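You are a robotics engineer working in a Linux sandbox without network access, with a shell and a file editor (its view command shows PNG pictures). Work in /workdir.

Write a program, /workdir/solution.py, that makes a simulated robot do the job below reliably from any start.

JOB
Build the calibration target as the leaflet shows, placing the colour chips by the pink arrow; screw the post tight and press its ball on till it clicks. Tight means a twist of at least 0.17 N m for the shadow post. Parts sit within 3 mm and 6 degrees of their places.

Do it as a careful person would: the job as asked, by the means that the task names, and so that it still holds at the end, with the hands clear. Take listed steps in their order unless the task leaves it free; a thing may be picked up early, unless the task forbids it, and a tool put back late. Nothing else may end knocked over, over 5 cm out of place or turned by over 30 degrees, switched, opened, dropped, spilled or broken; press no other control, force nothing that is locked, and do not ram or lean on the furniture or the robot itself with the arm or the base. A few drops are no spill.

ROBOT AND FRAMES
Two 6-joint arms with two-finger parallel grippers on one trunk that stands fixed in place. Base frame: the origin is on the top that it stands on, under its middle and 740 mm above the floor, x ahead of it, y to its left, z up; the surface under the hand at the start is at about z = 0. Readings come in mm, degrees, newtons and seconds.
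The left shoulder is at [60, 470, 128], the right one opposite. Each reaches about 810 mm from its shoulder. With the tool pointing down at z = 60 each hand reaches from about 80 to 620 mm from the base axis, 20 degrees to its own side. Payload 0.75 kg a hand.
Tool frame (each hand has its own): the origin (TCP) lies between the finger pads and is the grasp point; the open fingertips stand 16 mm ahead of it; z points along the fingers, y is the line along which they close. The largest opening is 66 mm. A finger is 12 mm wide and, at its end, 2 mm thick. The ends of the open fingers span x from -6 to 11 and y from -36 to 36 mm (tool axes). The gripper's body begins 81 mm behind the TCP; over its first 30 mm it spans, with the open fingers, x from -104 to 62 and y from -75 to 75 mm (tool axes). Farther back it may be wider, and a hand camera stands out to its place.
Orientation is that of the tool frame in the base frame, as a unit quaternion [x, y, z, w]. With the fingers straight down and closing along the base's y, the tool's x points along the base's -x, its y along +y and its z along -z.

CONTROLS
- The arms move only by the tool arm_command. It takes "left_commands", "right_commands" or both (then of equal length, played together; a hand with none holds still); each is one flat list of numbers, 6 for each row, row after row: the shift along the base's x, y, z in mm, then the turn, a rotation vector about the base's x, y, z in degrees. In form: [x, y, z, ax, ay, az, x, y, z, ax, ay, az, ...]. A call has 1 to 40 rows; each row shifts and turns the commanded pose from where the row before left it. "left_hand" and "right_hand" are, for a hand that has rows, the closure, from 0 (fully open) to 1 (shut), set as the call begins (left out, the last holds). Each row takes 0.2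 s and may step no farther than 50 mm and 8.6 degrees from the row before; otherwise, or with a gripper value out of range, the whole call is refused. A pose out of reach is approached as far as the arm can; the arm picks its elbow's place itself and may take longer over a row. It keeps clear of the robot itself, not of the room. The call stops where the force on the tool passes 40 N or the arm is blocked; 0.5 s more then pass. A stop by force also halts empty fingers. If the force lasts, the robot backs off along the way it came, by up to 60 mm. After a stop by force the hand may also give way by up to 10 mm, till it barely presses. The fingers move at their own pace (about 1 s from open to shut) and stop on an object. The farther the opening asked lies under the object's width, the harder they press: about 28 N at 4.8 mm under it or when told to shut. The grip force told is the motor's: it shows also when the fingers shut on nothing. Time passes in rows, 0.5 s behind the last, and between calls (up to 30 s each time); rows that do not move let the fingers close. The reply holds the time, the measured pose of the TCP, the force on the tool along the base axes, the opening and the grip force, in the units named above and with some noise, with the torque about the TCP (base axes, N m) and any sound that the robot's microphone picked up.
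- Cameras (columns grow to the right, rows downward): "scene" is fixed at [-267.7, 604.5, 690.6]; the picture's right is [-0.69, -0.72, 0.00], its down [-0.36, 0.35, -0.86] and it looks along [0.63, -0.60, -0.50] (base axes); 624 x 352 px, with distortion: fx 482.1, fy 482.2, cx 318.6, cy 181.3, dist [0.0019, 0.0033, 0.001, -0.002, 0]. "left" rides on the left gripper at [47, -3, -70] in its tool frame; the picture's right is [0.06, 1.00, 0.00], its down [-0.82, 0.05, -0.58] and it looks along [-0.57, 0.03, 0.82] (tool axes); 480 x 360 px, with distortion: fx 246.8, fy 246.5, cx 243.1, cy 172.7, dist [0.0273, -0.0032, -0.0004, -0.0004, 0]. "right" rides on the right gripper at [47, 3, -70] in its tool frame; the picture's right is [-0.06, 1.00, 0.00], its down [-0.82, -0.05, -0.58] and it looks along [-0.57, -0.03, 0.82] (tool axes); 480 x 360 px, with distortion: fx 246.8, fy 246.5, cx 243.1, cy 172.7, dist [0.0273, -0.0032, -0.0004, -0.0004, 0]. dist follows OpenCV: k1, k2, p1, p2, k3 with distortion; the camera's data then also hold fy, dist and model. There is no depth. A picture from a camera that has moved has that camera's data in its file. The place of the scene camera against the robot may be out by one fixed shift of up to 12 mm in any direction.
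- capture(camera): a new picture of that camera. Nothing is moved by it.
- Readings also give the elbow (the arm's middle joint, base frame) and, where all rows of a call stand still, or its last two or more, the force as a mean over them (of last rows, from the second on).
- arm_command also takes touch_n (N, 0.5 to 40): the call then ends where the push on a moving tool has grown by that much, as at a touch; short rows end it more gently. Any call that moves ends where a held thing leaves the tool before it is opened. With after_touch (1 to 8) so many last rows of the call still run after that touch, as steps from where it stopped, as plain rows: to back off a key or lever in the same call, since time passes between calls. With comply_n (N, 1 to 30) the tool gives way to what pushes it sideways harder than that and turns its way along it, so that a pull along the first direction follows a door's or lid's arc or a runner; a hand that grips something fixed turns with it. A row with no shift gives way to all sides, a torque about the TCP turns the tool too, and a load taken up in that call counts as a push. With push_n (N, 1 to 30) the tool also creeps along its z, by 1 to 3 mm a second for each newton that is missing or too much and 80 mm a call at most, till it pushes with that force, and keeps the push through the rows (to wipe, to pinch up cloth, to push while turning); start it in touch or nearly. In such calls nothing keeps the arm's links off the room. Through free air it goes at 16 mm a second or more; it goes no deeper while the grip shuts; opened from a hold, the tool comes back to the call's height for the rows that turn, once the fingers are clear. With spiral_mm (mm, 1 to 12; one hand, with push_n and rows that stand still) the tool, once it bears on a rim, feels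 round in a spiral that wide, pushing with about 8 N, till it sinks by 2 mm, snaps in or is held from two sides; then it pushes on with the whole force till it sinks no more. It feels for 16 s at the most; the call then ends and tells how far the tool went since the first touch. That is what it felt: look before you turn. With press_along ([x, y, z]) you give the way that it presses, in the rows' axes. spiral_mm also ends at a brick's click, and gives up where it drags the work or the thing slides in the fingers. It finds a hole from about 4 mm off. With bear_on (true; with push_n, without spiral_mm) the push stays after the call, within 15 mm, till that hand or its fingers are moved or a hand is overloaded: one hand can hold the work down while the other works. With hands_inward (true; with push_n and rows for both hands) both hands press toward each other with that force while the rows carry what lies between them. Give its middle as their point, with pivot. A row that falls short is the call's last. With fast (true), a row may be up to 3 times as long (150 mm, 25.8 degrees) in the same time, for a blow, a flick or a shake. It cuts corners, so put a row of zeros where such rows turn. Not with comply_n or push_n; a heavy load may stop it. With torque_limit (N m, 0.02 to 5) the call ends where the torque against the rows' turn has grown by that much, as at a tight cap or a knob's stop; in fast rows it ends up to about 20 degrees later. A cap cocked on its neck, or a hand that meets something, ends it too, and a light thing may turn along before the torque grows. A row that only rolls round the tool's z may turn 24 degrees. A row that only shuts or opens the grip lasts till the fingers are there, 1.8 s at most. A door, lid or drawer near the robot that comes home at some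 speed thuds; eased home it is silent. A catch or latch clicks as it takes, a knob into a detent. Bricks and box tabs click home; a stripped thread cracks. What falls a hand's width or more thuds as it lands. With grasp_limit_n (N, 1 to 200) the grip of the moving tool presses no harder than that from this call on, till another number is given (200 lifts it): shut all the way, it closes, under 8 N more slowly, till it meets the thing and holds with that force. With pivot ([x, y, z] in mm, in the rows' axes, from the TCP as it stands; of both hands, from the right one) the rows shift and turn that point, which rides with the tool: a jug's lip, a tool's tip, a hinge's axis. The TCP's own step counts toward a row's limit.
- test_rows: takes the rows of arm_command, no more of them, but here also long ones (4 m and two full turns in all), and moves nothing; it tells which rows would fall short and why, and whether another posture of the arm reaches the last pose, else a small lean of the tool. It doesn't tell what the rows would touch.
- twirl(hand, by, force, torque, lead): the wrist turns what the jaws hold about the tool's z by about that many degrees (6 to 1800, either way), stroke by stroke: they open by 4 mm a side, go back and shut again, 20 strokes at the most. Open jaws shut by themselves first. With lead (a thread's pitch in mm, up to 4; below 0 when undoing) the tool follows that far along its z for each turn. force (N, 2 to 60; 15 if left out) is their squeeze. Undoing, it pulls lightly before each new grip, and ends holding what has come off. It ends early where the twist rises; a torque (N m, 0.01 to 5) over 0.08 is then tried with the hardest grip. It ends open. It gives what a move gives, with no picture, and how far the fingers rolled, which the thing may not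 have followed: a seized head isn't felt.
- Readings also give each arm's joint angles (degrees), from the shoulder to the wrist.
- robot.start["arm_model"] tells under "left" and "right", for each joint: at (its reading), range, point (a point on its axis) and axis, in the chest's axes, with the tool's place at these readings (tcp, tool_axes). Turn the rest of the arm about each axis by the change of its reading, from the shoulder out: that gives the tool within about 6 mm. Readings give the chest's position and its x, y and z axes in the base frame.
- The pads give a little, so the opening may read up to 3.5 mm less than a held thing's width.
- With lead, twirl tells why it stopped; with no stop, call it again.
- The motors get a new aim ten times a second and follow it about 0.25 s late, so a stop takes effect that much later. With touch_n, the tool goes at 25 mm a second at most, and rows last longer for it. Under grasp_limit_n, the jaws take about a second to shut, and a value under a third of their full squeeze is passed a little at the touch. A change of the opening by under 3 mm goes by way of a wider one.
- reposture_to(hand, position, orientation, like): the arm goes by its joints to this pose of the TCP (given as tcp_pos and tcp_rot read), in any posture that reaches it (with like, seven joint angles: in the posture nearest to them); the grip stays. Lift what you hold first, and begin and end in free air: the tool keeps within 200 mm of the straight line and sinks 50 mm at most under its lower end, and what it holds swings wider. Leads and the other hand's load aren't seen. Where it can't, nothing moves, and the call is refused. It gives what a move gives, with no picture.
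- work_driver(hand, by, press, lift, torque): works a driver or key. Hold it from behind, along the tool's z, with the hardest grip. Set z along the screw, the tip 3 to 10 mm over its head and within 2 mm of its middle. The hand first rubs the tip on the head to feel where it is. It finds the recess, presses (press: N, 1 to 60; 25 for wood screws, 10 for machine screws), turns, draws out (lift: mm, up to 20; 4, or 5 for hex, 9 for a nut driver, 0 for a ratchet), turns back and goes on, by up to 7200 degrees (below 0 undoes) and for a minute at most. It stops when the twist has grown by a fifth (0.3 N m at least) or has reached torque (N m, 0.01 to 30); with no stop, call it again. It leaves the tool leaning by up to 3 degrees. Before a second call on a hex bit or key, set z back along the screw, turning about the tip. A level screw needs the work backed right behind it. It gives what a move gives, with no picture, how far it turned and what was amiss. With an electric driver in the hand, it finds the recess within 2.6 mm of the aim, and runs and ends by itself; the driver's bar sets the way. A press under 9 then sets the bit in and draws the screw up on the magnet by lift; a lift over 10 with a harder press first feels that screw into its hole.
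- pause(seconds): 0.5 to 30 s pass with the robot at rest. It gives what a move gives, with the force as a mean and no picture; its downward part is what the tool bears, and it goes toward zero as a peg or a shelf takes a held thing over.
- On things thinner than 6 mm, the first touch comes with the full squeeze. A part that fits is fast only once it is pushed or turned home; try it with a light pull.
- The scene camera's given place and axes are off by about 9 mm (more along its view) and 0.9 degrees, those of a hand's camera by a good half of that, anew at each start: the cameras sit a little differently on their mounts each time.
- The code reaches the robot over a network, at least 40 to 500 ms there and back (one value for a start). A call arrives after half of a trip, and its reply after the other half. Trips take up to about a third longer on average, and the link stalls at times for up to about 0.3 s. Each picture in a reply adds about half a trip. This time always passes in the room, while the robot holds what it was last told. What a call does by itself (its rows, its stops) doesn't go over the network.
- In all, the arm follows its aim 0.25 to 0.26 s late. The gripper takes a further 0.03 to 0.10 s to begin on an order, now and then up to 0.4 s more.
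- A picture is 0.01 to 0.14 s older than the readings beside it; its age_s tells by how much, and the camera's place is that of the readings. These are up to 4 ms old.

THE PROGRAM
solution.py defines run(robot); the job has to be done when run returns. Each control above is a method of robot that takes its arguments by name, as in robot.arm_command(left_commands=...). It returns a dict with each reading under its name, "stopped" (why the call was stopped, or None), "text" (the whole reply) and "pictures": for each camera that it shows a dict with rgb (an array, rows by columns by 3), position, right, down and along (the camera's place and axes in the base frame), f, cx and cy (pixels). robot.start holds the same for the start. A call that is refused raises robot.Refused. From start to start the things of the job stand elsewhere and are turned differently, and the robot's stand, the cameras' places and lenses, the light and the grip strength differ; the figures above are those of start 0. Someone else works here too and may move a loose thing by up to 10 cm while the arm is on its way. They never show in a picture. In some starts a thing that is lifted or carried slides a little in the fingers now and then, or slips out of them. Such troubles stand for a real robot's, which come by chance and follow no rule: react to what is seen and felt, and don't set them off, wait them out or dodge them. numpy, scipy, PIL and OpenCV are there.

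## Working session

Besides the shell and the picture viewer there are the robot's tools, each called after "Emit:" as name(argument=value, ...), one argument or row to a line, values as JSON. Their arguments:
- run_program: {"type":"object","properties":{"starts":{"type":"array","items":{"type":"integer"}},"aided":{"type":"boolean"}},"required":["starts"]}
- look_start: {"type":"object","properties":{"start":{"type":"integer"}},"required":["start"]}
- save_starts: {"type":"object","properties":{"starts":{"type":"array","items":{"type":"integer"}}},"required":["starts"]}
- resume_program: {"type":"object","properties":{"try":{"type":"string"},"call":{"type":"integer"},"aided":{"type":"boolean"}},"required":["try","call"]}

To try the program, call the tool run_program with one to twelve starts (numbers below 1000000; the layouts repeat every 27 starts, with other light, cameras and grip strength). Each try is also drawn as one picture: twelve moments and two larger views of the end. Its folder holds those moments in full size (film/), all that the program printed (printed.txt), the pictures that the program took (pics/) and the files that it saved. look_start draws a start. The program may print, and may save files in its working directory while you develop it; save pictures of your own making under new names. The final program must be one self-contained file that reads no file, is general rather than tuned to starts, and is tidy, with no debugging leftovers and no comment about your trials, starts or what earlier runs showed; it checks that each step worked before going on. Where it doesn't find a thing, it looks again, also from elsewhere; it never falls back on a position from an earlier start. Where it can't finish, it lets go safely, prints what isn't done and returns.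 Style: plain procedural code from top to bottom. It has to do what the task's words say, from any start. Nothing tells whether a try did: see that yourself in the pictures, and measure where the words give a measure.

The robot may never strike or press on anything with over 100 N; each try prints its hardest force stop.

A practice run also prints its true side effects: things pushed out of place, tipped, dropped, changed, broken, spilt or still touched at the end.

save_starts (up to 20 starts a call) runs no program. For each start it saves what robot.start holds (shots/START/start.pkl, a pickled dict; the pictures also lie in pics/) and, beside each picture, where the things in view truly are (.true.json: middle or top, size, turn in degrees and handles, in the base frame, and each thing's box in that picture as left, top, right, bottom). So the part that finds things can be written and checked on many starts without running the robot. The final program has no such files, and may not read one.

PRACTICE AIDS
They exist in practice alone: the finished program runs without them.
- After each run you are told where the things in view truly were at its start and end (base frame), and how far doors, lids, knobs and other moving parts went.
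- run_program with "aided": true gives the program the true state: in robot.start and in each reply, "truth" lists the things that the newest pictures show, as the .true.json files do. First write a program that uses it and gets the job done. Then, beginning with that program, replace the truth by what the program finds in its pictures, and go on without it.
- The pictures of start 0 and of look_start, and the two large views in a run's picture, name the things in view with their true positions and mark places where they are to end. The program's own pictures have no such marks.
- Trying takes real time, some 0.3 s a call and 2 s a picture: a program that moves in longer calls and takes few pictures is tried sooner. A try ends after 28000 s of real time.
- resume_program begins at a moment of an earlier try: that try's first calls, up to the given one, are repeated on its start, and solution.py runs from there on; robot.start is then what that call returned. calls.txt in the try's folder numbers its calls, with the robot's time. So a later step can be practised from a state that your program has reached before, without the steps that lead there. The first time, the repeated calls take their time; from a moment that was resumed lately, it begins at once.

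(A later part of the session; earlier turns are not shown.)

```bash
cd /workdir && wc -l src/*.py dev/*.py dev/*.sh && cat src/10_core.py
```

```text
   300 src/10_core.py
   204 src/20_vision.py
   204 src/30_plate.py
   102 src/40_parts.py
   203 src/50_search.py
   155 src/60_grasp.py
   136 src/70_handle.py
   126 src/80_fit.py
    67 dev/ba.py
     7 dev/common.py
    26 dev/exp1.py
     4 dev/exp10.py
    27 dev/exp2.py
    19 dev/exp3.py
    14 dev/exp4.py
    23 dev/exp5.py
    64 dev/exp6.py
    24 dev/exp7.py
    12 dev/exp8.py
    18 dev/exp9.py
    56 dev/fing.py
     6 dev/g1.py
    10 dev/g2.py
    45 dev/g3.py
    18 dev/g4.py
    25 dev/g5.py
    23 dev/g6.py
    27 dev/g7.py
    29 dev/g8.py
    10 dev/g9.py
    10 dev/h1.py
    33 dev/h2.py
    13 dev/h3.py
    30 dev/h4.py
    11 dev/h5.py
    39 dev/kcal.py
    35 dev/kcal2.py
    25 dev/kin.py
     7 dev/m1.py
     7 dev/m2.py
    14 dev/m3.py
    13 dev/m4.py
     7 dev/m5.py
    12 dev/mont.py
    58 dev/off.py
    40 dev/play.py
    20 dev/prep.py
    31 dev/rec.py
    13 dev/show.py
    17 dev/tab.py
    13 dev/u.py
     5 dev/v1.py
     5 dev/v2.py
    58 dev/vis0.py
     3 dev/build.sh
  2503 total
"""Builds the calibration target: three rings, six colour chips, the shadow post and its ball.

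Lengths are in mm, angles in degrees and poses are 4 x 4 matrices. The right hand does the work
and is guided by its own camera, which is first calibrated on its fingers and on the plate.
The dict w holds all that is known about the robot and the table.
"""
import cv2
import numpy as np
from numpy.linalg import inv, norm
from scipy.ndimage import map_coordinates
from scipy.optimize import least_squares
from scipy.spatial.transform import Rotation

JOINTS = [0, 1, 3, 4, 5, 6]
DEAD_BAND = np.array([0.25, 0.53, 0.38, 0.10, 0.10, 0.22])
MAX_GAP = 66.0
UP = np.array([0.0, 0.0, 1.0])


class Mishap(Exception):
    """An attempt at a step went wrong."""


# ---------------------------------------------------------------- geometry

def pose(rotation=None, position=(0, 0, 0)):
    result = np.eye(4)
    if rotation is not None:
        result[:3, :3] = rotation
    result[:3, 3] = position
    return result


def turn(vector):
    return Rotation.from_rotvec(vector, degrees=True).as_matrix()


def turn_vector(rotation):
    return Rotation.from_matrix(rotation).as_rotvec(degrees=True)


def yawed(angle, position=(0, 0, 0)):
    return pose(turn([0, 0, angle]), position)


def shift(x, y, z):
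    return pose(None, (x, y, z))


def from_six(six):
    return pose(turn(six[3:]), six[:3])


def to_six(transform):
    return np.r_[transform[:3, 3], turn_vector(transform[:3, :3])]


def nudged(place, six):
    """The pose shifted along, and turned about, the axes of the frame that it is given in."""
    return pose(turn(six[3:]) @ place[:3, :3], place[:3, 3] + six[:3])


def difference(place, reference):
    return np.r_[place[:3, 3] - reference[:3, 3], turn_vector(place[:3, :3] @ reference[:3, :3].T)]


def apply(transform, points):
    return np.asarray(points, float) @ transform[:3, :3].T + transform[:3, 3]


def unit(vectors):
    return vectors / np.maximum(norm(vectors, axis=-1, keepdims=True), 1e-9)


def angle_between(a, b):
    return np.degrees(np.arccos(np.clip(unit(np.asarray(a, float)) @ unit(np.asarray(b, float)), -1, 1)))


def tilt_of(transform):
    return angle_between(transform[:3, 2], [0, 0, 1])


def hand_down(yaw, pitch=0.0, roll=0.0):
    """Tool axes with the fingers down; the camera looks toward yaw, and pitch raises its gaze."""
    return turn([0, 0, yaw]) @ turn([0, -pitch, 0]) @ turn([roll, 0, 0]) @ np.diag([-1.0, 1.0, -1.0])


def grid(*axes):
    return np.stack(np.meshgrid(*axes, indexing="ij"), -1).astype(float)


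def circle(count):
    angles = np.arange(count) * 2 * np.pi / count
    return np.c_[np.cos(angles), np.sin(angles), np.zeros(count)]


# ---------------------------------------------------------------- kinematics

def read_arm(start, side):
    model = start["arm_model"][side]
    chest = pose(Rotation.from_matrix(np.transpose(start["chest axes"])).as_matrix(), start["chest position"])
    tool = pose(Rotation.from_matrix(np.transpose(model["tool_axes"])).as_matrix(), model["tcp"])
    return {"at": np.array(model["at"])[JOINTS], "range": np.array(model["range"])[JOINTS],
            "points": apply(chest, model["point"])[JOINTS],
            "axes": unit(np.array(model["axis"])[JOINTS] @ chest[:3, :3].T), "tool": chest @ tool}


def chain(arm, joints):
    """Tool poses and their Jacobians for rows of joint angles."""
    frames = np.tile(np.eye(4), (len(joints), 1, 1))
    axes, points = [], []
    for j, (axis, point) in enumerate(zip(arm["axes"], arm["points"])):
        axes.append(frames[:, :3, :3] @ axis)
        points.append(frames[:, :3, :3] @ point + frames[:, :3, 3])
        step = np.tile(np.eye(4), (len(joints), 1, 1))
        step[:, :3, :3] = turn(np.outer(joints[:, j] - arm["at"][j], axis))
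        step[:, :3, 3] = point - step[:, :3, :3] @ point
        frames = frames @ step
    frames = frames @ arm["tool"]
    axes, points = np.stack(axes, 1), np.stack(points, 1)
    sweeps = np.radians(np.cross(axes, frames[:, None, :3, 3] - points))
    return frames, np.concatenate([sweeps, axes], 2).transpose(0, 2, 1)


def forward(arm, joints):
    frames = chain(arm, np.atleast_2d(joints))[0]
    return frames if np.ndim(joints) == 2 else frames[0]


def inverse(arm, targets, seeds):
    """Joint angles for a stack of tool poses, and whether each is reached."""
    joints = np.array(np.broadcast_to(seeds, (len(targets), 6)), float)
    for _ in range(25):
        frames, jacobian = chain(arm, joints)
        error = np.c_[targets[:, :3, 3] - frames[:, :3, 3],
                      turn_vector(targets[:, :3, :3] @ frames[:, :3, :3].transpose(0, 2, 1))]
        if np.abs(error).max() < 0.002:
            break
        across = jacobian.transpose(0, 2, 1)
        step = np.linalg.solve(across @ jacobian + 0.002 * np.eye(6), across @ error[..., None])[..., 0]
        joints += step * np.minimum(1, 25 / np.maximum(np.abs(step).max(1, keepdims=True), 1e-9))
    return joints, np.abs(error).max(1) < 0.05


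def true_tool(w, joints=None):
    """Where the tool really is at these joint readings."""
    return w["level"] @ forward(w["arm"], (w["joints"] if joints is None else joints) + w["offsets"])


def reach(w, targets):
    """Joint readings for a stack of true tool poses, and each one's room to the joint limits."""
    targets = inv(w["level"]) @ targets
    outward = targets[:, :2, 3] - 200 * targets[:, :2, 2] - w["arm"]["points"][0, :2]
    bearing = np.degrees(np.arctan2(outward[:, 1], outward[:, 0]))
    heading = np.degrees(np.arctan2(-targets[:, 0, 1], targets[:, 1, 1]))
    seeds = np.tile([0.0, 10, 85, 0, 80, 0], (len(targets), 1))
    seeds[:, 0], seeds[:, 5] = bearing, bearing - heading
    joints, reached = inverse(w["arm"], targets, seeds)
    joints = (joints - w["offsets"] + 180) % 360 - 180
    limits = w["arm"]["range"].copy()
    limits[2, 0], limits[3], limits[4, 0] = 37, (-80, 80), 12
    room = np.minimum(joints - limits[:, 0], limits[:, 1] - joints).min(1)
    return joints, np.where(reached, room, -99.0)


# ---------------------------------------------------------------- motion

def read_pose(reply, side):
    return pose(Rotation.from_quat(reply[side + "_tcp_rot"]).as_matrix(), reply[side + "_tcp_pos"])


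def take_reading(w, reply):
    seed = np.array(reply["right_joint angles"])[JOINTS]
    w["joints"] = inverse(w["arm"], read_pose(reply, "right")[None], seed)[0][0]
    w["gap"] = reply["right_finger_gap"]
    w["reply"] = reply
    return reply


def rows_between(poses):
    rows = []
    for a, b in zip(poses[:-1], poses[1:]):
        row = difference(b, a)
        count = int(max(norm(row[:3]) / 49, norm(row[3:]) / 8.5)) + 1
        rows += [row / count] * count
    return rows


def send(w, rows, gap=None, **options):
    if gap is not None:
        options["right_hand"] = float(np.clip(1 - gap / MAX_GAP, 0, 1))
    for first in range(0, len(rows), 40):
        numbers = [float(x) for x in np.ravel(rows[first:first + 40])]
        reply = take_reading(w, w["robot"].arm_command(right_commands=numbers, **options))
        if reply["stopped"]:
            break
    return reply


def follow(w, path, gap=None, trust=1.0, **options):
    """Runs through rows of joint angles, aiming past each by the joints' dead band.

    Trust is the share of the final miss that is taken for lasting sag, not for chance or contact.
    """
    before, slack = w["joints"], w["slack"]
    aims, expected = [before + slack], before
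    for joints in path:
        moving = np.abs(joints - expected) > 0.05
        slack = np.where(moving, np.sign(joints - expected) * DEAD_BAND, slack)
        if len(aims) == 1:
            aims.append(before + slack)
        expected = np.where(moving, joints, expected)
        aims.append(expected + slack)
    reply = send(w, rows_between(forward(w["arm"], np.array(aims))), gap, **options)
    lead = aims[-1] - w["joints"]
    driven = np.abs(np.diff(np.vstack([before, path]), axis=0)).sum(0) > 0.3
    w["slack"] = lead + trust * (np.where(driven, slack, np.clip(lead, -DEAD_BAND, DEAD_BAND)) - lead)
    if reply["stopped"]:
        w["slack"] = np.zeros(6)
    return reply


def nearby_joints(w, tools):
    joints, reached = inverse(w["arm"], inv(w["level"]) @ np.array(tools), w["joints"] + w["offsets"])
    if not reached.all():
        raise Mishap("a move is out of the arm's reach")
    return joints - w["offsets"]


def glide(w, target, step=15.0, **options):
    """Moves the tool along a straight line to a true pose."""
    here = true_tool(w)
    way = difference(target, here)
    count = int(max(norm(way[:3]) / step, norm(way[3:]) / 6)) + 1
    return follow(w, nearby_joints(w, [nudged(here, way * (i + 1) / count) for i in range(count)]), **options)


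def arrive(w, target, way, point, within):
    """Comes to a pose along a way, with the play of every joint taken up.

    The run is repeated until a point of the tool frame ends near enough to its line.
    """
    start, goal = nearby_joints(w, [shift(*(-12 * way)) @ target, target])
    run = np.where(goal < start, -1, 1) * np.maximum(np.abs(goal - start), 0.5)
    for attempt in range(7):
        reply = follow(w, [goal - run * left for left in (1, 1, 0.7, 0.4, 0.15, 0)], trust=0.6 if attempt else 0.9)
        miss = apply(true_tool(w), point) - apply(target, point)
        if reply["stopped"] or norm(np.cross(miss, way)) < within * (1 + attempt / 8):
            break
    return reply


def sweep(w, start, goal, step=42.0):
    """Joint angles from one posture to another, with the tool never dipping below its ends."""
    coarse = true_tool(w, np.linspace(start, goal, 21))
    length = norm(np.diff(coarse[:, :3, 3], axis=0), axis=1).max() * 20
    swing = norm(turn_vector(coarse[1:, :3, :3] @ coarse[:-1, :3, :3].transpose(0, 2, 1)), axis=1).max() * 20
    path = np.linspace(start, goal, int(max(length / step, swing / 7.8)) + 2)[1:]
    frames = true_tool(w, path)
    frames[:, 2, 3] = np.maximum(frames[:, 2, 3], coarse[[0, -1], 2, 3].min())
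    lifted, reached = inverse(w["arm"], inv(w["level"]) @ frames, path + w["offsets"])
    return list(np.where((reached & (lifted[:, 2] > 33))[:, None], lifted - w["offsets"], path))


def raised(w, joints, height):
    """The posture with the tool that high, drawn in toward the shoulder if its reach needs that."""
    frame = true_tool(w, joints)
    if frame[2, 3] >= height:
        return joints
    inward = np.r_[unit(w["arm"]["points"][0, :2] - frame[:2, 3]), 0]
    options = [shift(*(inward * d + UP * (height - frame[2, 3]))) @ frame for d in (0, 10, 20, 35, 55, 80, -15, -30)]
    found, room = reach(w, np.array(options))
    found[:, 5] = joints[5] + (found[:, 5] - joints[5] + 180) % 360 - 180
    return found[np.argmax(room > 0)] if (room > 0).any() else joints


def route(w, target, height, step=42.0):
    """Joint angles that lead up to a height, across, and down to a true pose."""
    goal, room = reach(w, target[None])
    if room[0] < 0:
        raise Mishap("a place is out of the arm's reach")
    stops = [w["joints"], raised(w, w["joints"], height), raised(w, goal[0], height), goal[0]]
    legs = [sweep(w, a, b, step) for a, b in zip(stops[:-1], stops[1:]) if np.abs(a - b).max() > 0.01]
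    return np.array([joints for leg in legs for joints in leg + leg[-1:]][:-1] or [goal[0]])


def set_gap(w, gap, **options):
    return send(w, [np.zeros(6)], gap, **options)


def park_left_arm(robot):
    """Takes the left hand out to its own side, clear of the right arm."""
    arm, reply = read_arm(robot.start, "left"), robot.start
    for _ in range(3):
        joints = np.array(reply["left_joint angles"])[JOINTS]
        if abs(joints[0]) < 15:
            return
        path = forward(arm, np.linspace(joints, [0, -5, 80, 0, 105, 0], 20))
        reply = robot.arm_command(left_commands=[float(x) for x in np.ravel(rows_between(path)[:40])])
    raise Mishap("the left arm does not get out of the way")
```

```bash
cd /workdir && cat src/20_vision.py src/30_plate.py
```

```text
# ---------------------------------------------------------------- camera

FINGER_BACK = np.array([[8.45, 1.72, 16], [15.76, 17.22, -20]])
FINGER_FACE = np.array([[-1.12, -0.22, 16], [-21.4, 5.5, -40]])
FINGER_BLADE = np.array([[8.45, -0.3, 16], [8.45, 1.72, 16], [-1.12, -0.3, 16], [19.8, 25.8, -40], [19.8, 5.5, -40],
                         [-21.4, 5.5, -40], [-21.4, 25.8, -40], [-32, 8.5, -70], [-32, 38, -70], [22, 38, -55]])
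FINGER_ROOT = np.array([[25, 13, -37], [25, 60, -37], [25, 60, -55], [25, 8, -55], [5, 8, -55], [5, 60, -55]])


def reported_camera(picture):
    axes = np.column_stack([picture["right"], picture["down"], picture["along"]])
    return pose(Rotation.from_matrix(axes).as_matrix(), picture["position"])


def project(view, points):
    """Pixels of points given in the base frame."""
    local = apply(inv(view["camera"]), points)
    depth = np.maximum(local[..., 2], 1.0)
    x, y = np.clip(local[..., 0] / depth, -2, 2), np.clip(local[..., 1] / depth, -2, 2)
    k1, k2, p1, p2, k3 = view["dist"]
    r = x * x + y * y
    gain = 1 + r * (k1 + r * (k2 + r * k3))
    return np.stack([view["cx"] + view["f"] * (x * gain + 2 * p1 * x * y + p2 * (r + 2 * x * x)),
                     view["cy"] + view["fy"] * (y * gain + p1 * (r + 2 * y * y) + 2 * p2 * x * y)], -1)


def sight_lines(view, pixels):
    matrix = np.array([[view["f"], 0, view["cx"]], [0, view["fy"], view["cy"]], [0, 0, 1.0]])
    flat = cv2.undistortPoints(np.reshape(pixels, (-1, 1, 2)).astype(float), matrix, np.array(view["dist"], float))
    return unit(np.c_[flat[:, 0], np.ones(len(flat))]) @ view["camera"][:3, :3].T


def sample(image, pixels):
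    flat = np.reshape(pixels, (-1, 2)).T[::-1]
    if image.ndim == 2:
        return map_coordinates(image, flat, order=1, mode="nearest").reshape(pixels.shape[:-1])
    return np.stack([sample(image[..., c], pixels) for c in range(image.shape[2])], -1)


def is_free(free, pixels):
    column, row = np.round(pixels[..., 0]).astype(int), np.round(pixels[..., 1]).astype(int)
    inside = (column >= 2) & (column < free.shape[1] - 2) & (row >= 2) & (row < free.shape[0] - 2)
    return inside & (free[np.where(inside, row, 0), np.where(inside, column, 0)] > 0)


def without(view, bodies, margin=2):
    """The view with the outlines of some convex bodies marked as hidden."""
    free = view["free"].copy()
    for points in bodies:
        hull = cv2.convexHull(np.round(project(view, points)).astype(np.int32))
        cv2.fillConvexPoly(free, hull, 0)
        cv2.polylines(free, [hull], True, 0, 2 * margin + 1)
    return dict(view, free=free)


def on_both_fingers(points, gap):
    return [(points + [0, gap / 2, 0]) * [1, side, 1] for side in (1, -1)]


def locate_view(w, view):
    """Gives a view its camera pose and finger mask under the present calibration."""
    view["tool"] = true_tool(w, view["joints"])
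    view["camera"] = view["tool"] @ w["mount"]
    view["free"] = np.ones(view["grey"].shape, np.uint8)
    fingers = on_both_fingers(FINGER_BLADE, view["gap"]) + on_both_fingers(FINGER_ROOT, view["gap"])
    view["free"] = without(view, [apply(view["tool"], points) for points in fingers])["free"]
    return view


def edge_field(colour):
    """The edges of a picture as complex numbers: their strength, and twice their direction."""
    logs = np.log(colour + 25)
    field = ((cv2.Sobel(logs, -1, 1, 0) + 1j * cv2.Sobel(logs, -1, 0, 1)) ** 2).mean(2)
    field /= np.abs(field) + 0.04
    return cv2.GaussianBlur(field.real, (0, 0), 0.8) + 1j * cv2.GaussianBlur(field.imag, (0, 0), 0.8)


def look(w):
    picture = w["robot"].capture(camera="right")["pictures"]["right"]
    tool = reported_camera(picture) @ inv(w["nominal_mount"])
    w["joints"] = inverse(w["arm"], tool[None], w["joints"])[0][0]
    colour = cv2.GaussianBlur(np.asarray(picture["rgb"], np.float32), (0, 0), 0.7)
    view = {key: picture[key] for key in ("f", "fy", "cx", "cy", "dist")}
    view.update(colour=colour, grey=cv2.cvtColor(colour, cv2.COLOR_RGB2GRAY), edges=edge_field(colour),
                joints=w["joints"], gap=w["gap"])
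    return locate_view(w, view)


def laid_on(view, image, points):
    """The picture laid onto a grid of points, and which of them it shows."""
    pixels = project(view, points).astype(np.float32)
    flat = cv2.remap(image, pixels[..., 0], pixels[..., 1], cv2.INTER_LINEAR, borderMode=cv2.BORDER_REPLICATE)
    return flat, is_free(view["free"], pixels)


def mosaic(views, images, points):
    """The mean of one image per view over a grid of points, with near and steep views counting most."""
    total, weight = 0.0, 1e-12
    for view, image in zip(views, images):
        flat, shown = laid_on(view, np.float32(image), points)
        sight = view["camera"][:3, 3] - points
        trust = shown * (sight[..., 2] / (sight ** 2).sum(-1)) ** 3
        total, weight = total + flat * trust, weight + trust
    return np.float32(total / weight)


# ---------------------------------------------------------------- fitting outlines to pictures
#
# An outline function takes the eye's place in a thing's own frame and gives rows of
# (point, direction along the edge, direction across it, sign). With sign 1 the picture gets
# brighter across the edge; with sign 0 any change of colour counts.

def edge_rows(points, along, across, sign):
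    points = np.asarray(points, float)
    return np.c_[points, np.broadcast_to(along, points.shape), np.broadcast_to(across, points.shape),
                 np.full(len(points), float(sign))]


def measure_edges(view, place, outline, span):
    """Seeks each edge point across its edge: points, pixels found, normals and contrasts."""
    rows = outline(apply(inv(place), view["camera"][:3, 3]))
    pixels = project(view, apply(place, rows[:, :3]))
    free = is_free(view["free"], pixels)
    rows, pixels = rows[free], pixels[free]
    along = unit(project(view, apply(place, rows[:, :3] + 0.1 * rows[:, 3:6])) - pixels)
    across = project(view, apply(place, rows[:, :3] + 0.1 * rows[:, 6:9])) - pixels
    normals = np.c_[-along[:, 1], along[:, 0]]
    normals *= np.where((normals * across).sum(1) < 0, -1, 1)[:, None]
    steps = np.arange(-span - 1.5, span + 1.6, 0.5)
    line = pixels[:, None] + steps[:, None] * normals[:, None]
    profile = sum(sample(view["colour"], line + side * along[:, None]) for side in (-1, 0, 1)) / 3
    change = profile[:, 4:] - profile[:, :-4]
    slope = np.where(rows[:, 9:] > 0, change.mean(2), norm(change, axis=2) / np.sqrt(3))
    steps = steps[2:-2]
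    peak = (slope[:, 1:-1] >= slope[:, :-2]) & (slope[:, 1:-1] > slope[:, 2:]) & is_free(view["free"], line[:, 3:-3])
    merit = np.where(peak, slope[:, 1:-1], 0) * np.exp(-(steps[1:-1] / span) ** 2)
    best, index = merit.argmax(1) + 1, np.arange(len(rows))
    before, top, after = (slope[index, best + k] for k in (-1, 0, 1))
    offset = steps[best] + 0.25 * np.clip((before - after) / np.minimum(before - 2 * top + after, -1e-6), -1, 1)
    contrast = np.where(merit.max(1) > 0, top, 0) / (profile.mean((1, 2)) + 25)
    return rows[:, :3], pixels + offset[:, None] * normals, normals, contrast


def fit_outline(views, guess, outline, spread, spans=(5, 3, 2), start=None):
    """Fits a thing's pose to its edges in several views, held near the guess by spread.

    Spread is the expected error along and about the views' axes. Gives the pose, the share of
    its visible edge points that lie on an edge of the picture, and the number of those points.
    """
    six = np.zeros(6) if start is None else difference(start, guess)
    prior = 1 / np.asarray(spread, float) ** 2
    share, count = 0.0, 0
    for span in spans:
        found = [measure_edges(view, nudged(guess, six), outline, span) for view in views]
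        contrast = np.concatenate([edges[3] for edges in found])
        if len(contrast) < 6:
            return guess, 0.0, 0

        def misses(values):
            place = nudged(guess, values)
            return np.concatenate([((project(view, apply(place, points)) - pixels) * normals).sum(1)
                                   for view, (points, pixels, normals, _) in zip(views, found)])

        miss = misses(six)
        jacobian = np.column_stack([(misses(six + 0.01 * axis) - miss) / 0.01 for axis in np.eye(6)])
        trust, step, left = np.clip((contrast - 0.02) / 0.06, 0, 1), np.zeros(6), miss
        for width in (span, span / 2, span / 3, span / 4):
            weight = trust / (1 + (left / width) ** 2) ** 2 / (0.45 * span) ** 2
            step = -np.linalg.solve(jacobian.T @ (jacobian * weight[:, None]) + np.diag(prior),
                                    jacobian.T @ (weight * miss) + prior * six)
            left = miss + jacobian @ step
        six = six + step
        good = trust * np.exp(-(left / 1.0) ** 2)
        share, count = good.mean(), good.sum()
    return nudged(guess, six), share, count


def match_outline(views, outline, axes, points):
    """How well the outline, turned by axes, lies on edges at each of some points near each other."""
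    total, weight = 0.0, 12.0
    for view in views:
        place = pose(axes, points.mean(0))
        rows = outline(apply(inv(place), view["camera"][:3, 3]))
        along = project(view, apply(place, rows[:, :3] + 0.1 * rows[:, 3:6])) - project(view, apply(place, rows[:, :3]))
        pixels = project(view, points[:, None] + rows[:, :3] @ axes.T)
        free = is_free(view["free"], pixels)
        at = np.where(free[..., None], np.round(pixels), 0).astype(int)
        total -= (free * view["edges"][at[..., 1], at[..., 0]] * (unit(along) @ [1, -1j]) ** 2).real.sum(1)
        weight += free.sum(1)
    return total / weight


def best_views(views, point, count=3):
    """The views that show the surroundings of a point best."""
    rated = []
    for view in views:
        sight = view["camera"][:3, 3] - point
        shown = is_free(view["free"], project(view, point + 18 * circle(6))).mean()
        if shown > 0.4 and sight @ view["camera"][:3, 2] < 0:
            rated.append((shown * sight[2] / (sight @ sight), view))
    rated.sort(key=lambda entry: -entry[0])
    return [view for rating, view in rated[:count] if rating > 0.4 * rated[0][0]]


# ---------------------------------------------------------------- the plate and the calibration
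#
# The plate's frame has its origin at the foot of the stud and its x toward the pink arrow.

TABLE_AREA = (40, 560, -590, 200)
BOARD_TOP = 10.0
BOARD_HALF = (150.0, 280.0)
PLATE_THICKNESS = 16.0
PLATE_APOTHEM = 79.2
FRAME_HEIGHT = 5.0
STUD_HEIGHT = 24.0
POCKET_RADIUS = 60.0


def table_grid(cell, z, border=0):
    x0, x1, y0, y1 = TABLE_AREA
    return grid(np.arange(x0 - border, x1 + border, cell), np.arange(y0 - border, y1 + border, cell), [z])[:, :, 0]


def pocket(index):
    return yawed(30 + 60 * index) @ shift(POCKET_RADIUS, 0, 0)


POCKET_SIDES = [pocket(index) @ yawed(90 * side) for index in range(6) for side in range(4)]


def plate_outline(eye):
    rows = []
    for side in POCKET_SIDES:
        out, along, middle = side[:3, 0], side[:3, 1], side[:3, 3]
        for half, facing, length in ((14.6, 1, 11), (11.15, -1, 7)):
            z = 0.0 if ((eye - middle) @ out - half) * facing > 0 else FRAME_HEIGHT
            points = middle + out * half + np.outer(np.linspace(-length, length, 6), along) + [0, 0, z]
            rows.append(edge_rows(points, along, out * facing, 1))
    for side in POCKET_SIDES[::4]:
        out, along = side[:3, 0], side[:3, 1]
        rows.append(edge_rows(out * PLATE_APOTHEM + np.outer([-38, -32, -26, -20, 20, 26, 32, 38], along), along, -out, 1))
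    return np.vstack(rows)


def finger_outline(gap):
    rows = []
    for (a, b), outward in ((FINGER_BACK, [1, 1, 0]), (FINGER_FACE, [0, -1, 0])):
        for side, points in zip((1, -1), on_both_fingers(np.linspace(a, b, 18)[2:-2], gap)):
            rows.append(edge_rows(points, unit(points[1] - points[0]), np.multiply(outward, [1, side, 1]), 1))
    return np.vstack(rows)


def mount_from_fingers(w, views):
    """The camera's pose in the tool frame, from the fingers that stand still in all the views."""
    colour = np.median([view["colour"] for view in views], axis=0).astype(np.float32)
    view = dict(views[0], colour=colour, camera=w["nominal_mount"], free=np.ones(colour.shape[:2], np.uint8))
    rows = finger_outline(views[0]["gap"])
    shifts = np.mgrid[-18:19:1.5, -10:11:1.5, -18:19:1.5].reshape(3, -1).T
    brightness = np.log(colour.mean(2) + 5)
    inner, outer = (sample(brightness, project(view, shifts[:, None] + rows[::2, :3] + side * rows[::2, 6:9]))
                    for side in (-1, 1))
    start = shift(*shifts[np.minimum(outer - inner, 0.8).sum(1).argmax()])
    about_lens = shift(*w["nominal_mount"][:3, 3])
    centred = rows - np.r_[about_lens[:3, 3], np.zeros(7)]
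    place, share, _ = fit_outline([view], about_lens, lambda eye: centred, [8, 8, 8, 0.6, 0.6, 0.6],
                                  (6, 4, 3, 2, 2), start @ about_lens)
    return about_lens @ inv(place) @ w["nominal_mount"] if share > 0.5 else w["nominal_mount"]


def plate_candidates(view):
    """Likely places of the plate in one view, by the pattern of its six dark frames."""
    cell = 2.0
    points = table_grid(cell, BOARD_TOP + PLATE_THICKNESS + 3, 100)
    flat, seen = laid_on(view, np.log(view["grey"] + 8), points)
    dark = np.clip(cv2.GaussianBlur(flat, (0, 0), 4) - cv2.GaussianBlur(flat, (0, 0), 1), -0.3, 0.3) * seen
    options = []
    for angle in range(0, 60, 5):
        pattern = np.zeros((101, 101), np.float32)
        for index in range(6):
            corners = apply(yawed(angle) @ pocket(index), [[13, 13, 0], [-13, 13, 0], [-13, -13, 0], [13, -13, 0]])
            cv2.polylines(pattern, [np.round((corners[:, 1::-1] / cell + 50) * 16).astype(np.int32)], True, 1, 2, shift=4)
        pattern = cv2.GaussianBlur(pattern, (0, 0), 1) - cv2.GaussianBlur(pattern, (0, 0), 4)
        score = cv2.filter2D(dark.astype(np.float32), -1, pattern)
        at = np.unravel_index(score.argmax(), score.shape)
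        options.append((score[at], yawed(angle, [*points[at][:2], BOARD_TOP + PLATE_THICKNESS])))
    return [place for _, place in sorted(options, key=lambda option: -option[0])[:2]]


def plate_in_view(view, guess=None):
    """The plate's pose as this view sees it (up to its six-fold symmetry) and the fit's support."""
    best = (None, 0.0)
    for start in ([] if guess is None else [guess]) + [None]:
        for place in [start] if start is not None else plate_candidates(view):
            place, share, count = fit_outline([view], place, plate_outline, [15, 15, 20, 5, 5, 5], (6, 4, 3, 2, 2))
            if share > 0.6 and count > max(best[1], 90):
                best = (place, count)
        if best[0] is not None:
            break
    return best


def nearest_sixth(place, reference):
    angle = to_six(inv(place) @ reference)[5]
    return place @ yawed(60 * np.round(angle / 60))


def turn_to_arrow(views, place):
    """The plate's pose with its x toward the pink arrow, or None if no arrow shows."""
    pinkness = np.zeros(6)
    for view in views:
        for k in range(6):
            pixels = project(view, apply(place @ yawed(60 * k), [[x, y, 1] for x in (68, 71, 74) for y in (-2, 0, 2)]))
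            if is_free(view["free"], pixels).all():
                red, green, blue = np.median(sample(view["colour"], pixels), axis=0)
                pinkness[k] += (red - green) / (red + 10) > 0.25 and blue > 0.95 * green
    return place @ yawed(60 * pinkness.argmax()) if pinkness.max() > 0 else None


def aimed_at(w, point, distance, yaw, pitch=0.0, roll=0.0, off_axis=22.0):
    """The tool pose whose camera sees the point from that far, that far off the tool's z."""
    axes = hand_down(yaw, pitch, roll)
    line = axes @ [-np.sin(np.radians(off_axis)), 0, np.cos(np.radians(off_axis))]
    return pose(axes, np.asarray(point) - line * distance - axes @ w["mount"][:3, 3])


def solve_calibration(w, sightings):
    """Finds the joints' offsets and the camera's mount from sightings (joints, plate in camera)."""
    joints = np.array([q for q, _ in sightings])
    seen = np.array([plate for _, plate in sightings])
    mount = w["finger_mount"]
    first = forward(w["arm"], joints[0] + w["offsets"]) @ mount @ seen[0]
    spread = np.r_[1, 0.6, 0.6, 3, 3, 3, 0.4, 0.3, 0.6, 0.3, 0.3, 0.5, np.full(6, 100)]

    def misses(values):
        places = inv(first @ from_six(values[12:])) @ forward(w["arm"], joints + values[:6]) @ from_six(values[6:12]) @ mount @ seen
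        return np.r_[places[:, :3, 3].ravel() / 0.25, turn_vector(places[:, :3, :3]).ravel() / 0.12, values / spread]

    values = least_squares(misses, np.r_[w["offsets"], np.zeros(12)], loss="soft_l1").x
    w["offsets"], w["mount"], w["level"] = values[:6], from_six(values[6:12]) @ mount, np.eye(4)
    plate = first @ from_six(values[12:])
    if tilt_of(plate) < 2:
        heading = np.degrees(np.arctan2(plate[1, 0], plate[0, 0]))
        height = PLATE_THICKNESS + (BOARD_TOP if plate[2, 3] > PLATE_THICKNESS + BOARD_TOP / 2 else 0)
        w["level"] = yawed(heading, [plate[0, 3], plate[1, 3], height]) @ inv(plate)
    else:
        w["level"] = shift(0, 0, -apply(plate, 88 * circle(6) - PLATE_THICKNESS * UP)[:, 2].min())
    w["plate"] = w["level"] @ plate


def calibrate(w):
    """Calibrates the arm and its camera on the plate, seen from many sides; gives those views."""
    middle = w["plate"][:3, 3]
    outward = middle[:2] - w["arm"]["points"][0, :2]
    bearing = np.degrees(np.arctan2(outward[1], outward[0]))
    sightings, views = [], []
    for yaw, pitch, roll, distance in ((-100, 0, 0, 215), (-100, -12, 15, 250), (-40, 20, 0, 215), (0, -12, 0, 250),
                                       (0, 0, -18, 220), (40, 18, 12, 230), (100, 0, 0, 215), (130, -14, 0, 230)):
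        target = aimed_at(w, middle, distance, bearing + yaw, pitch, roll)
        if reach(w, target[None])[1][0] < 3 or target[0, 3] > 470:
            continue
        follow(w, sweep(w, w["joints"], reach(w, target[None])[0][0]), MAX_GAP)
        view = look(w)
        place, _ = plate_in_view(view, w["plate"])
        if place is not None:
            place = nearest_sixth(place, w["plate"])
            if len(sightings) > 2 and norm(place[:3, 3] - w["plate"][:3, 3]) > 15:
                sightings, views = [], []
            sightings.append((view["joints"], inv(view["camera"]) @ place))
            views.append(view)
            solve_calibration(w, sightings)
            middle = w["plate"][:3, 3]
    plate = turn_to_arrow([locate_view(w, view) for view in views], w["plate"]) if len(sightings) >= 4 else None
    if plate is None:
        return []
    w["plate"] = plate
    pixels = [project(view, apply(plate, 32 * circle(12))) for view in views]
    w["white"] = np.median(np.vstack([sample(view["colour"], at[is_free(view["free"], at)])
                                      for view, at in zip(views, pixels)]), axis=0)
    return views


def survey(w):
    """Views that between them show the whole work area twice."""
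    views = []
    for x, y, yaw, pitch in ((250, -400, 0, -25), (200, -280, 30, -25), (175, -50, 0, -18), (340, -200, 20, -10),
                             (300, -65, 120, -10), (440, -170, 170, -12), (440, -450, 90, -25), (300, -510, 90, -12)):
        follow(w, route(w, pose(hand_down(yaw, pitch), (x, y, 235)), 180))
        views.append(look(w))
    return views


def find_plate(w, views):
    place, _ = max((plate_in_view(view) for view in views), key=lambda found: found[1])
    if place is not None:
        w["plate"] = place
    return place is not None


def new_world(robot):
    start = robot.start
    mount = inv(read_pose(start, "right")) @ reported_camera(start["pictures"]["right"])
    w = {"robot": robot, "arm": read_arm(start, "right"), "offsets": np.zeros(6), "level": np.eye(4),
         "slack": np.zeros(6), "nominal_mount": mount, "mount": mount, "parts": {}, "placed": [], "held": None,
         "false_spots": []}
    take_reading(w, start)
    return w
```

```bash
cd /workdir && cat src/40_parts.py src/50_search.py
```

```text
# ---------------------------------------------------------------- the parts and their shapes
#
# A part's frame has its origin at the part's middle and its z up as the part is fitted.

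RINGS = {"black ring": (13.9, 4.3), "grey ring": (21.4, 14.35), "white ring": (29.0, 21.8)}
CHIP_POCKETS = {"yellow chip": 4, "orange chip": 0, "red chip": 2, "purple chip": 5, "blue chip": 3, "green chip": 1}
HUES = {"red chip": 2, "orange chip": 22, "yellow chip": 47, "green chip": 124, "blue chip": 223,
        "purple chip": 272, "ball": 44}
ORDER = [*RINGS, *CHIP_POCKETS, "post", "ball"]
CHIP_SECTIONS = [(10.0, -8.5), (11.0, -6.5), (11.0, 6.5), (10.0, 8.5)]
POST_SECTIONS = [(12.1, -31.5, -19.5), (5.0, -19.5, 24.5), (2.8, 24.5, 31.5)]
BALL_RADIUS = 11.0
HALF_HEIGHT = {"ring": 6.5, "chip": 8.5, "post": 31.5, "ball": 10.0}


def kind_of(name):
    return name.split()[-1]


def width_of(name):
    return 2 * (RINGS[name][0] if name in RINGS else POST_SECTIONS[0][0] if name == "post" else 11.0)


def rim_edges(radius, z, count, eye=None):
    """Points of a circle about z; given the eye, only of the half that faces it."""
    out = circle(count)
    rows = edge_rows(out * radius + UP * z, np.cross(UP, out), out, 0)
    return rows if eye is None else rows[(unit(eye - rows[:, :3]) * out).sum(1) > 0.25]


def flank_edges(radius, bottom, top, count, eye, sign=0):
    bearing, spread = np.arctan2(eye[1], eye[0]), np.arccos(min(radius / norm(eye[:2]), 1))
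    rows = []
    for angle in (bearing - spread, bearing + spread):
        out = np.array([np.cos(angle), np.sin(angle), 0])
        rows.append(edge_rows(out * radius + np.outer(np.linspace(bottom, top, count + 2)[1:-1], UP), UP, out, sign))
    return np.vstack(rows)


def ring_outline(eye, outer, inner):
    near = np.copysign(HALF_HEIGHT["ring"], eye[2])
    rows = [rim_edges(outer, near, 32), rim_edges(inner, near, 12 if inner < 10 else 24), rim_edges(outer, -near, 16, eye)]
    if norm(eye[:2]) > 0.5 * abs(eye[2]):
        rows.append(flank_edges(outer, -near, near, 2, eye))
    return np.vstack(rows)


def post_outline(eye):
    (knob, foot, shoulder), (shaft, _, neck), (peg, _, top) = POST_SECTIONS
    rows = np.vstack([rim_edges(knob, shoulder, 24), rim_edges(knob, foot, 20, eye)])
    toward = unit(eye - rows[:, :3])
    nearest = np.clip(-(rows[:, :2] * toward[:, :2]).sum(1) / (toward[:, :2] ** 2).sum(1), 0, 50)
    rows = rows[norm(rows[:, :2] + nearest[:, None] * toward[:, :2], axis=1) > shaft + 1]
    return np.vstack([rows, flank_edges(shaft, shoulder + 4, neck, 12, eye, 1), rim_edges(peg - 0.6, top, 8)])


def ball_outline(eye):
    toward = unit(eye)
    across = unit(np.cross(toward, np.eye(3)[np.abs(toward).argmin()]))
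    out = circle(28) @ np.array([across, np.cross(toward, across), toward])
    lean = BALL_RADIUS / norm(eye)
    return edge_rows(BALL_RADIUS * (out * np.sqrt(1 - lean ** 2) + toward * lean), np.cross(toward, out), out, 0)


def chip_edges():
    """Points along a chip's edges, with the edge's direction and the normals of its two faces."""
    normals = [-UP] + [unit(np.array([z1 - z0, 0, half0 - half1]))
                       for (half0, z0), (half1, z1) in zip(CHIP_SECTIONS[:-1], CHIP_SECTIONS[1:])] + [UP]
    rows = [[half, y, z, 0, 1, 0, *below, *above] for (half, z), below, above in zip(CHIP_SECTIONS, normals, normals[1:])
            for y in np.linspace(-7.5, 7.5, 6)]
    rows += [[11, 11, z, 0, 0, 1, 1, 0, 0, 0, 1, 0] for z in np.linspace(-4.5, 4.5, 4)]
    return np.vstack([np.reshape(rows, (-1, 4, 3)) @ turn([0, 0, 90 * side]).T for side in range(4)])


CHIP_EDGES = chip_edges()


def chip_outline(eye):
    facing = np.einsum("ij,ikj->ik", eye - CHIP_EDGES[:, 0], CHIP_EDGES[:, 2:]) > 0
    edges = CHIP_EDGES[facing.any(1)]
    return edge_rows(edges[:, 0], edges[:, 1], edges[:, 2] + edges[:, 3], 0)


def outline_of(name):
    if name in RINGS:
        return lambda eye: ring_outline(eye, *RINGS[name])
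    return {"chip": chip_outline, "post": post_outline, "ball": ball_outline}[kind_of(name)]


def hull_of(name):
    """Points that span a part."""
    if name in RINGS:
        sections = [(RINGS[name][0], z) for z in (-6.5, 6.5)]
    elif name == "post":
        sections = [(radius, z) for radius, bottom, top in POST_SECTIONS for z in (bottom, top)]
    elif name == "ball":
        sections = [(np.sqrt(BALL_RADIUS ** 2 - z ** 2), z) for z in (-9, -5, 0, 4, 8, 10.8)]
    else:
        return np.vstack([grid((-half, half), (-half, half), [z]).reshape(-1, 3) for half, z in CHIP_SECTIONS])
    return np.vstack([circle(16) * radius + UP * z for radius, z in sections])


# ---------------------------------------------------------------- what stands on the table

def find_board(w, views):
    """The blue-grey board as a pose and half sizes, with its x away from the robot."""
    points = table_grid(2.0, BOARD_TOP)
    blueness = mosaic(views, [np.log((view["colour"] + 5) / w["white"]) @ [-1, 0, 1] for view in views], points)
    mask = cv2.morphologyEx(np.uint8(cv2.GaussianBlur(blueness, (0, 0), 1) > 0.055), cv2.MORPH_OPEN, np.ones((17, 17)))
    contours = cv2.findContours(mask, cv2.RETR_EXTERNAL, cv2.CHAIN_APPROX_SIMPLE)[0]
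    if not contours:
        raise Mishap("the kit's board was not found")
    cells = max(contours, key=cv2.contourArea)[:, 0]
    middle, _, angle = cv2.minAreaRect(np.float32(points[cells[:, 1], cells[:, 0], :2]))
    rough = yawed((angle + 45) % 90 - 45, [*middle, BOARD_TOP])
    rows = []
    for side, (out, length) in enumerate([BOARD_HALF, BOARD_HALF[::-1]] * 2):
        axes = turn([0, 0, 90 * side])
        rows.append(edge_rows(grid([out], np.linspace(-length, length, 22)[1:-1], [0]).reshape(-1, 3) @ axes.T,
                              axes[:, 1], axes[:, 0], 0))
    w["board"] = fit_outline(views, rough, lambda eye: np.vstack(rows), [10, 10, 0.1, 0.01, 0.01, 2], (9, 6, 4, 3))[0]


def box_distance(local, half):
    beyond = np.abs(local) - half
    return norm(np.maximum(beyond, 0), axis=-1) + np.minimum(beyond.max(-1), 0)


def cylinder_distance(local, radius, bottom, top):
    flat = np.stack([norm(local[..., :2], axis=-1), local[..., 2] - (bottom + top) / 2], -1)
    return box_distance(flat, [radius, (top - bottom) / 2])


def beyond_plate(local):
    return (local @ (circle(6) @ turn([0, 0, 30])).T).max(-1) - PLATE_APOTHEM


def surface(w, points):
    """The height of the table, the board or the plate with its frames and rings at some points."""
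    on_board = box_distance(apply(inv(w["board"]), points)[..., :2], BOARD_HALF) < 0
    local = apply(inv(w["plate"]), points)
    in_frame = np.min([box_distance(apply(inv(pocket(index)), local)[..., :2], 15) for index in range(6)], axis=0) < 0
    on_rings = norm(local[..., :2], axis=-1) < max([RINGS[name][0] for name in w["placed"] if name in RINGS], default=0)
    on_plate = points[..., 2] - local[..., 2] + FRAME_HEIGHT * in_frame + 2 * HALF_HEIGHT["ring"] * on_rings
    return np.where(beyond_plate(local) < 0, on_plate, on_board * BOARD_TOP)


def room_distance(w, points):
    """Distance to the leaflet behind the board, the basket beside it and the robot's own stands."""
    local = apply(inv(w["board"]), points) - [0, 0, -BOARD_TOP]
    leaflet = (BOARD_HALF[0] + 18 - local[..., 0]) * 0.89 + local[..., 2] * 0.45
    basket = box_distance(local - [135, BOARD_HALF[1] + 240, 0], [150, 220, 76])
    laundry = box_distance(local - [135, BOARD_HALF[1] + 240, 0], [120, 190, 135])
    from_shoulder = points - w["arm"]["points"][0] * [1, 1, 0]
    return np.min([leaflet, basket, laundry, cylinder_distance(from_shoulder, 95, -20, 15),
                   cylinder_distance(from_shoulder, 60, 0, 170), cylinder_distance(points, 50, 0, 600)], axis=0)


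def part_distance(name, place, points):
    local = apply(inv(place), points)
    if name == "ball":
        return norm(local, axis=-1) - BALL_RADIUS
    if name == "post":
        return np.min([cylinder_distance(local, *section) for section in POST_SECTIONS], axis=0)
    return cylinder_distance(local, RINGS[name][0], -6.5, 6.5) if name in RINGS else box_distance(local, [11, 11, 8.5])


def clearance(w, points):
    """Distance from points to the nearest thing that is not in the hand."""
    local = apply(inv(w["plate"]), points)
    beyond = beyond_plate(local)
    frames = np.maximum(np.maximum(beyond + 3, 44 - norm(local[..., :2], axis=-1)), local[..., 2] - FRAME_HEIGHT)
    distances = [points[..., 2], box_distance(apply(inv(w["board"]), points) + [0, 0, 20], [*BOARD_HALF, 20]),
                 np.maximum(beyond, local[..., 2]), frames, cylinder_distance(local, 4, 0, STUD_HEIGHT),
                 room_distance(w, points) - 3]
    distances += [part_distance(name, place, points) - 1 for name, place in w["parts"].items()]
    return np.min(distances, axis=0)


# ---------------------------------------------------------------- finding the parts

GLIMPSED = 0.35
SEEN = 0.45


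def colour_mask(w, view, name):
    hue, saturation, value = cv2.split(cv2.cvtColor(np.float32(view["colour"] / w["white"]), cv2.COLOR_RGB2HSV))
    width = 9 if HUES[name] < 60 else 20
    return (np.abs((hue - HUES[name] + 180) % 360 - 180) < width) & (saturation > (0.45 if width < 10 else 0.3)) & (value > 0.08)


def orientations(name, tilts):
    """A spread of the ways a part can be turned, with its axis at each of the tilts."""
    if name == "ball":
        return [np.eye(3)]
    spins = range(0, 90, 15) if kind_of(name) == "chip" else [0]
    return [turn(tilt * about) @ turn([0, 0, spin]) for tilt in tilts
            for about in circle(int(min(tilt / 2.4, 20)) or 1) for spin in spins]


def resting_height(name, axes):
    return -(hull_of(name) @ axes[2]).min()


def peaks(score, points, count, apart=22):
    found = []
    for _ in range(count):
        best = np.unravel_index(score.argmax(), score.shape)
        found.append((score[best], points[best]))
        score = np.where(norm(points - points[best], axis=-1) < apart, -1, score)
    return found


def likely_spots(w, views, name, near=None, within=1e9):
    """The places where a part most likely is, by its colour or else by its outline."""
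    points = table_grid(2.0 if name in HUES else 3.0, BOARD_TOP)
    points[..., 2] = surface(w, points) + 8
    allowed = room_distance(w, points) > 3
    if near is not None:
        allowed &= norm(points[..., :2] - near[:2], axis=-1) < within
    for other, place in w["parts"].items():
        if other != name and name not in HUES and not (other in RINGS and other in w["placed"]):
            allowed &= norm(points[..., :2] - place[:2, 3], axis=-1) > width_of(other) / 2
    for spot in w["false_spots"]:
        allowed &= norm(points[..., :2] - spot[:2], axis=-1) > 12
    if name in HUES:
        share = mosaic(views, [colour_mask(w, view, name) for view in views], points)
        score = cv2.GaussianBlur(share, (0, 0), 3.5) - cv2.GaussianBlur(share, (0, 0), 14)
        return [spot for value, spot in peaks(score * allowed, points, 3) if value > 0.12]
    score = np.zeros(allowed.shape)
    for i, j in np.mgrid[:len(points):16, :points.shape[1]:16].reshape(2, -1).T:
        tile = np.s_[i:i + 16, j:j + 16]
        spots = points[tile].reshape(-1, 3)
        shown = best_views(views, spots.mean(0), 2) if allowed[tile].any() else []
        uneven = np.ptp(surface(w, spots.mean(0) + 45 * circle(8))) > 5
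        tilts = [0] + ([30] if uneven and name in RINGS else []) + ([83] if name == "post" and near is not None else [])
        for axes in orientations(name, tilts) if shown else []:
            raised_spots = spots + UP * (resting_height(name, axes) - 8)
            if name in RINGS and axes[2, 2] < 0.99:
                raised_spots[:, 2] = spots[:, 2].min() + 6
            match = match_outline(shown, outline_of(name), axes, raised_spots) - 0.03 * (axes[2, 2] < 0.99)
            score[tile] = np.maximum(score[tile], match.reshape(score[tile].shape))
    return [spot for value, spot in peaks(score * allowed, points, 5, 16) if value > 0.15]


def pose_at(w, views, name, spot, known=None):
    """The pose that fits a part best near a spot or a known pose, and how well it fits."""
    views = best_views(views, spot)
    if not views:
        return None, 0.0
    outline, starts = outline_of(name), []
    steps = np.arange(-7.5, 8, 2.5)
    floors = np.unique(np.round(surface(w, spot + np.vstack([12 * circle(6), [0, 0, 0]])) / 5) * 5)
    tilts = {"ring": (0, 14, 27, 40), "chip": (0, 17, 33, 57, 73, 90), "post": (0, 20, 70, 83), "ball": (0,)}[kind_of(name)]
    for axes in orientations(name, tilts):
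        heights = floors + resting_height(name, axes)
        if name == "ball":
            heights = np.r_[heights, heights + 2]
        points = grid(spot[0] + steps, spot[1] + steps, heights).reshape(-1, 3)
        match = match_outline(views, outline, axes, points)
        starts.append((match.max(), pose(axes, points[match.argmax()])))
    starts.sort(key=lambda start: -start[0])
    lying = {"chip": 90, "post": 83}.get(kind_of(name), 0)
    resting = [next(place for _, place in starts if abs(tilt_of(place) - tilt) < 1) for tilt in sorted({0, lying})]
    best = (None, 0.0)
    for index, start in enumerate(resting + [place for _, place in starts[:3]] + [known] * (known is not None)):
        loose = index >= len(resting)
        spread = [4, 4, 2, 10, 10, 10] if loose else [4, 4, 1.5, 0.3, 0.3, 10]
        place, share, count = fit_outline(views, start, outline, spread, (4, 3, 2, 2))
        share = share * count / (count + 4) - 0.06 * loose
        if share > best[1]:
            best = (place, share)
    return best


def is_gold(w, views, place):
    """Tells the gold ball from the yellow chip by its deeper colour."""
    values = []
    for view in best_views(views, place[:3, 3]):
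        colour = sample(view["colour"], project(view, place[:3, 3] + grid(*[(-5, 0, 5)] * 3).reshape(-1, 3))) / w["white"]
        values += list(1 - colour.min(1) / (colour.max(1) + 1e-6))
    return np.median(values) > 0.74


def find_part(w, views, name, near=None, within=1e9):
    """A part's pose as these views show it, or None, and how well it fits."""
    best = (None, 0.0)
    for spot in likely_spots(w, views, name, near, within):
        place, share = pose_at(w, views, name, spot)
        if place is not None and name in ("ball", "yellow chip") and is_gold(w, views, place) != (name == "ball"):
            share -= 0.15
        if share > best[1]:
            best = (place, share)
    return best


def take_stock(w, views):
    """Finds every part that is still loose, the ones that are easiest to tell first."""
    for name in sorted(set(ORDER) - set(w["placed"]), key=lambda name: (name not in HUES, name == "black ring", -width_of(name))):
        w["parts"].pop(name, None)
        place, share = find_part(w, views, name)
        if share > GLIMPSED:
            w["parts"][name] = place
```

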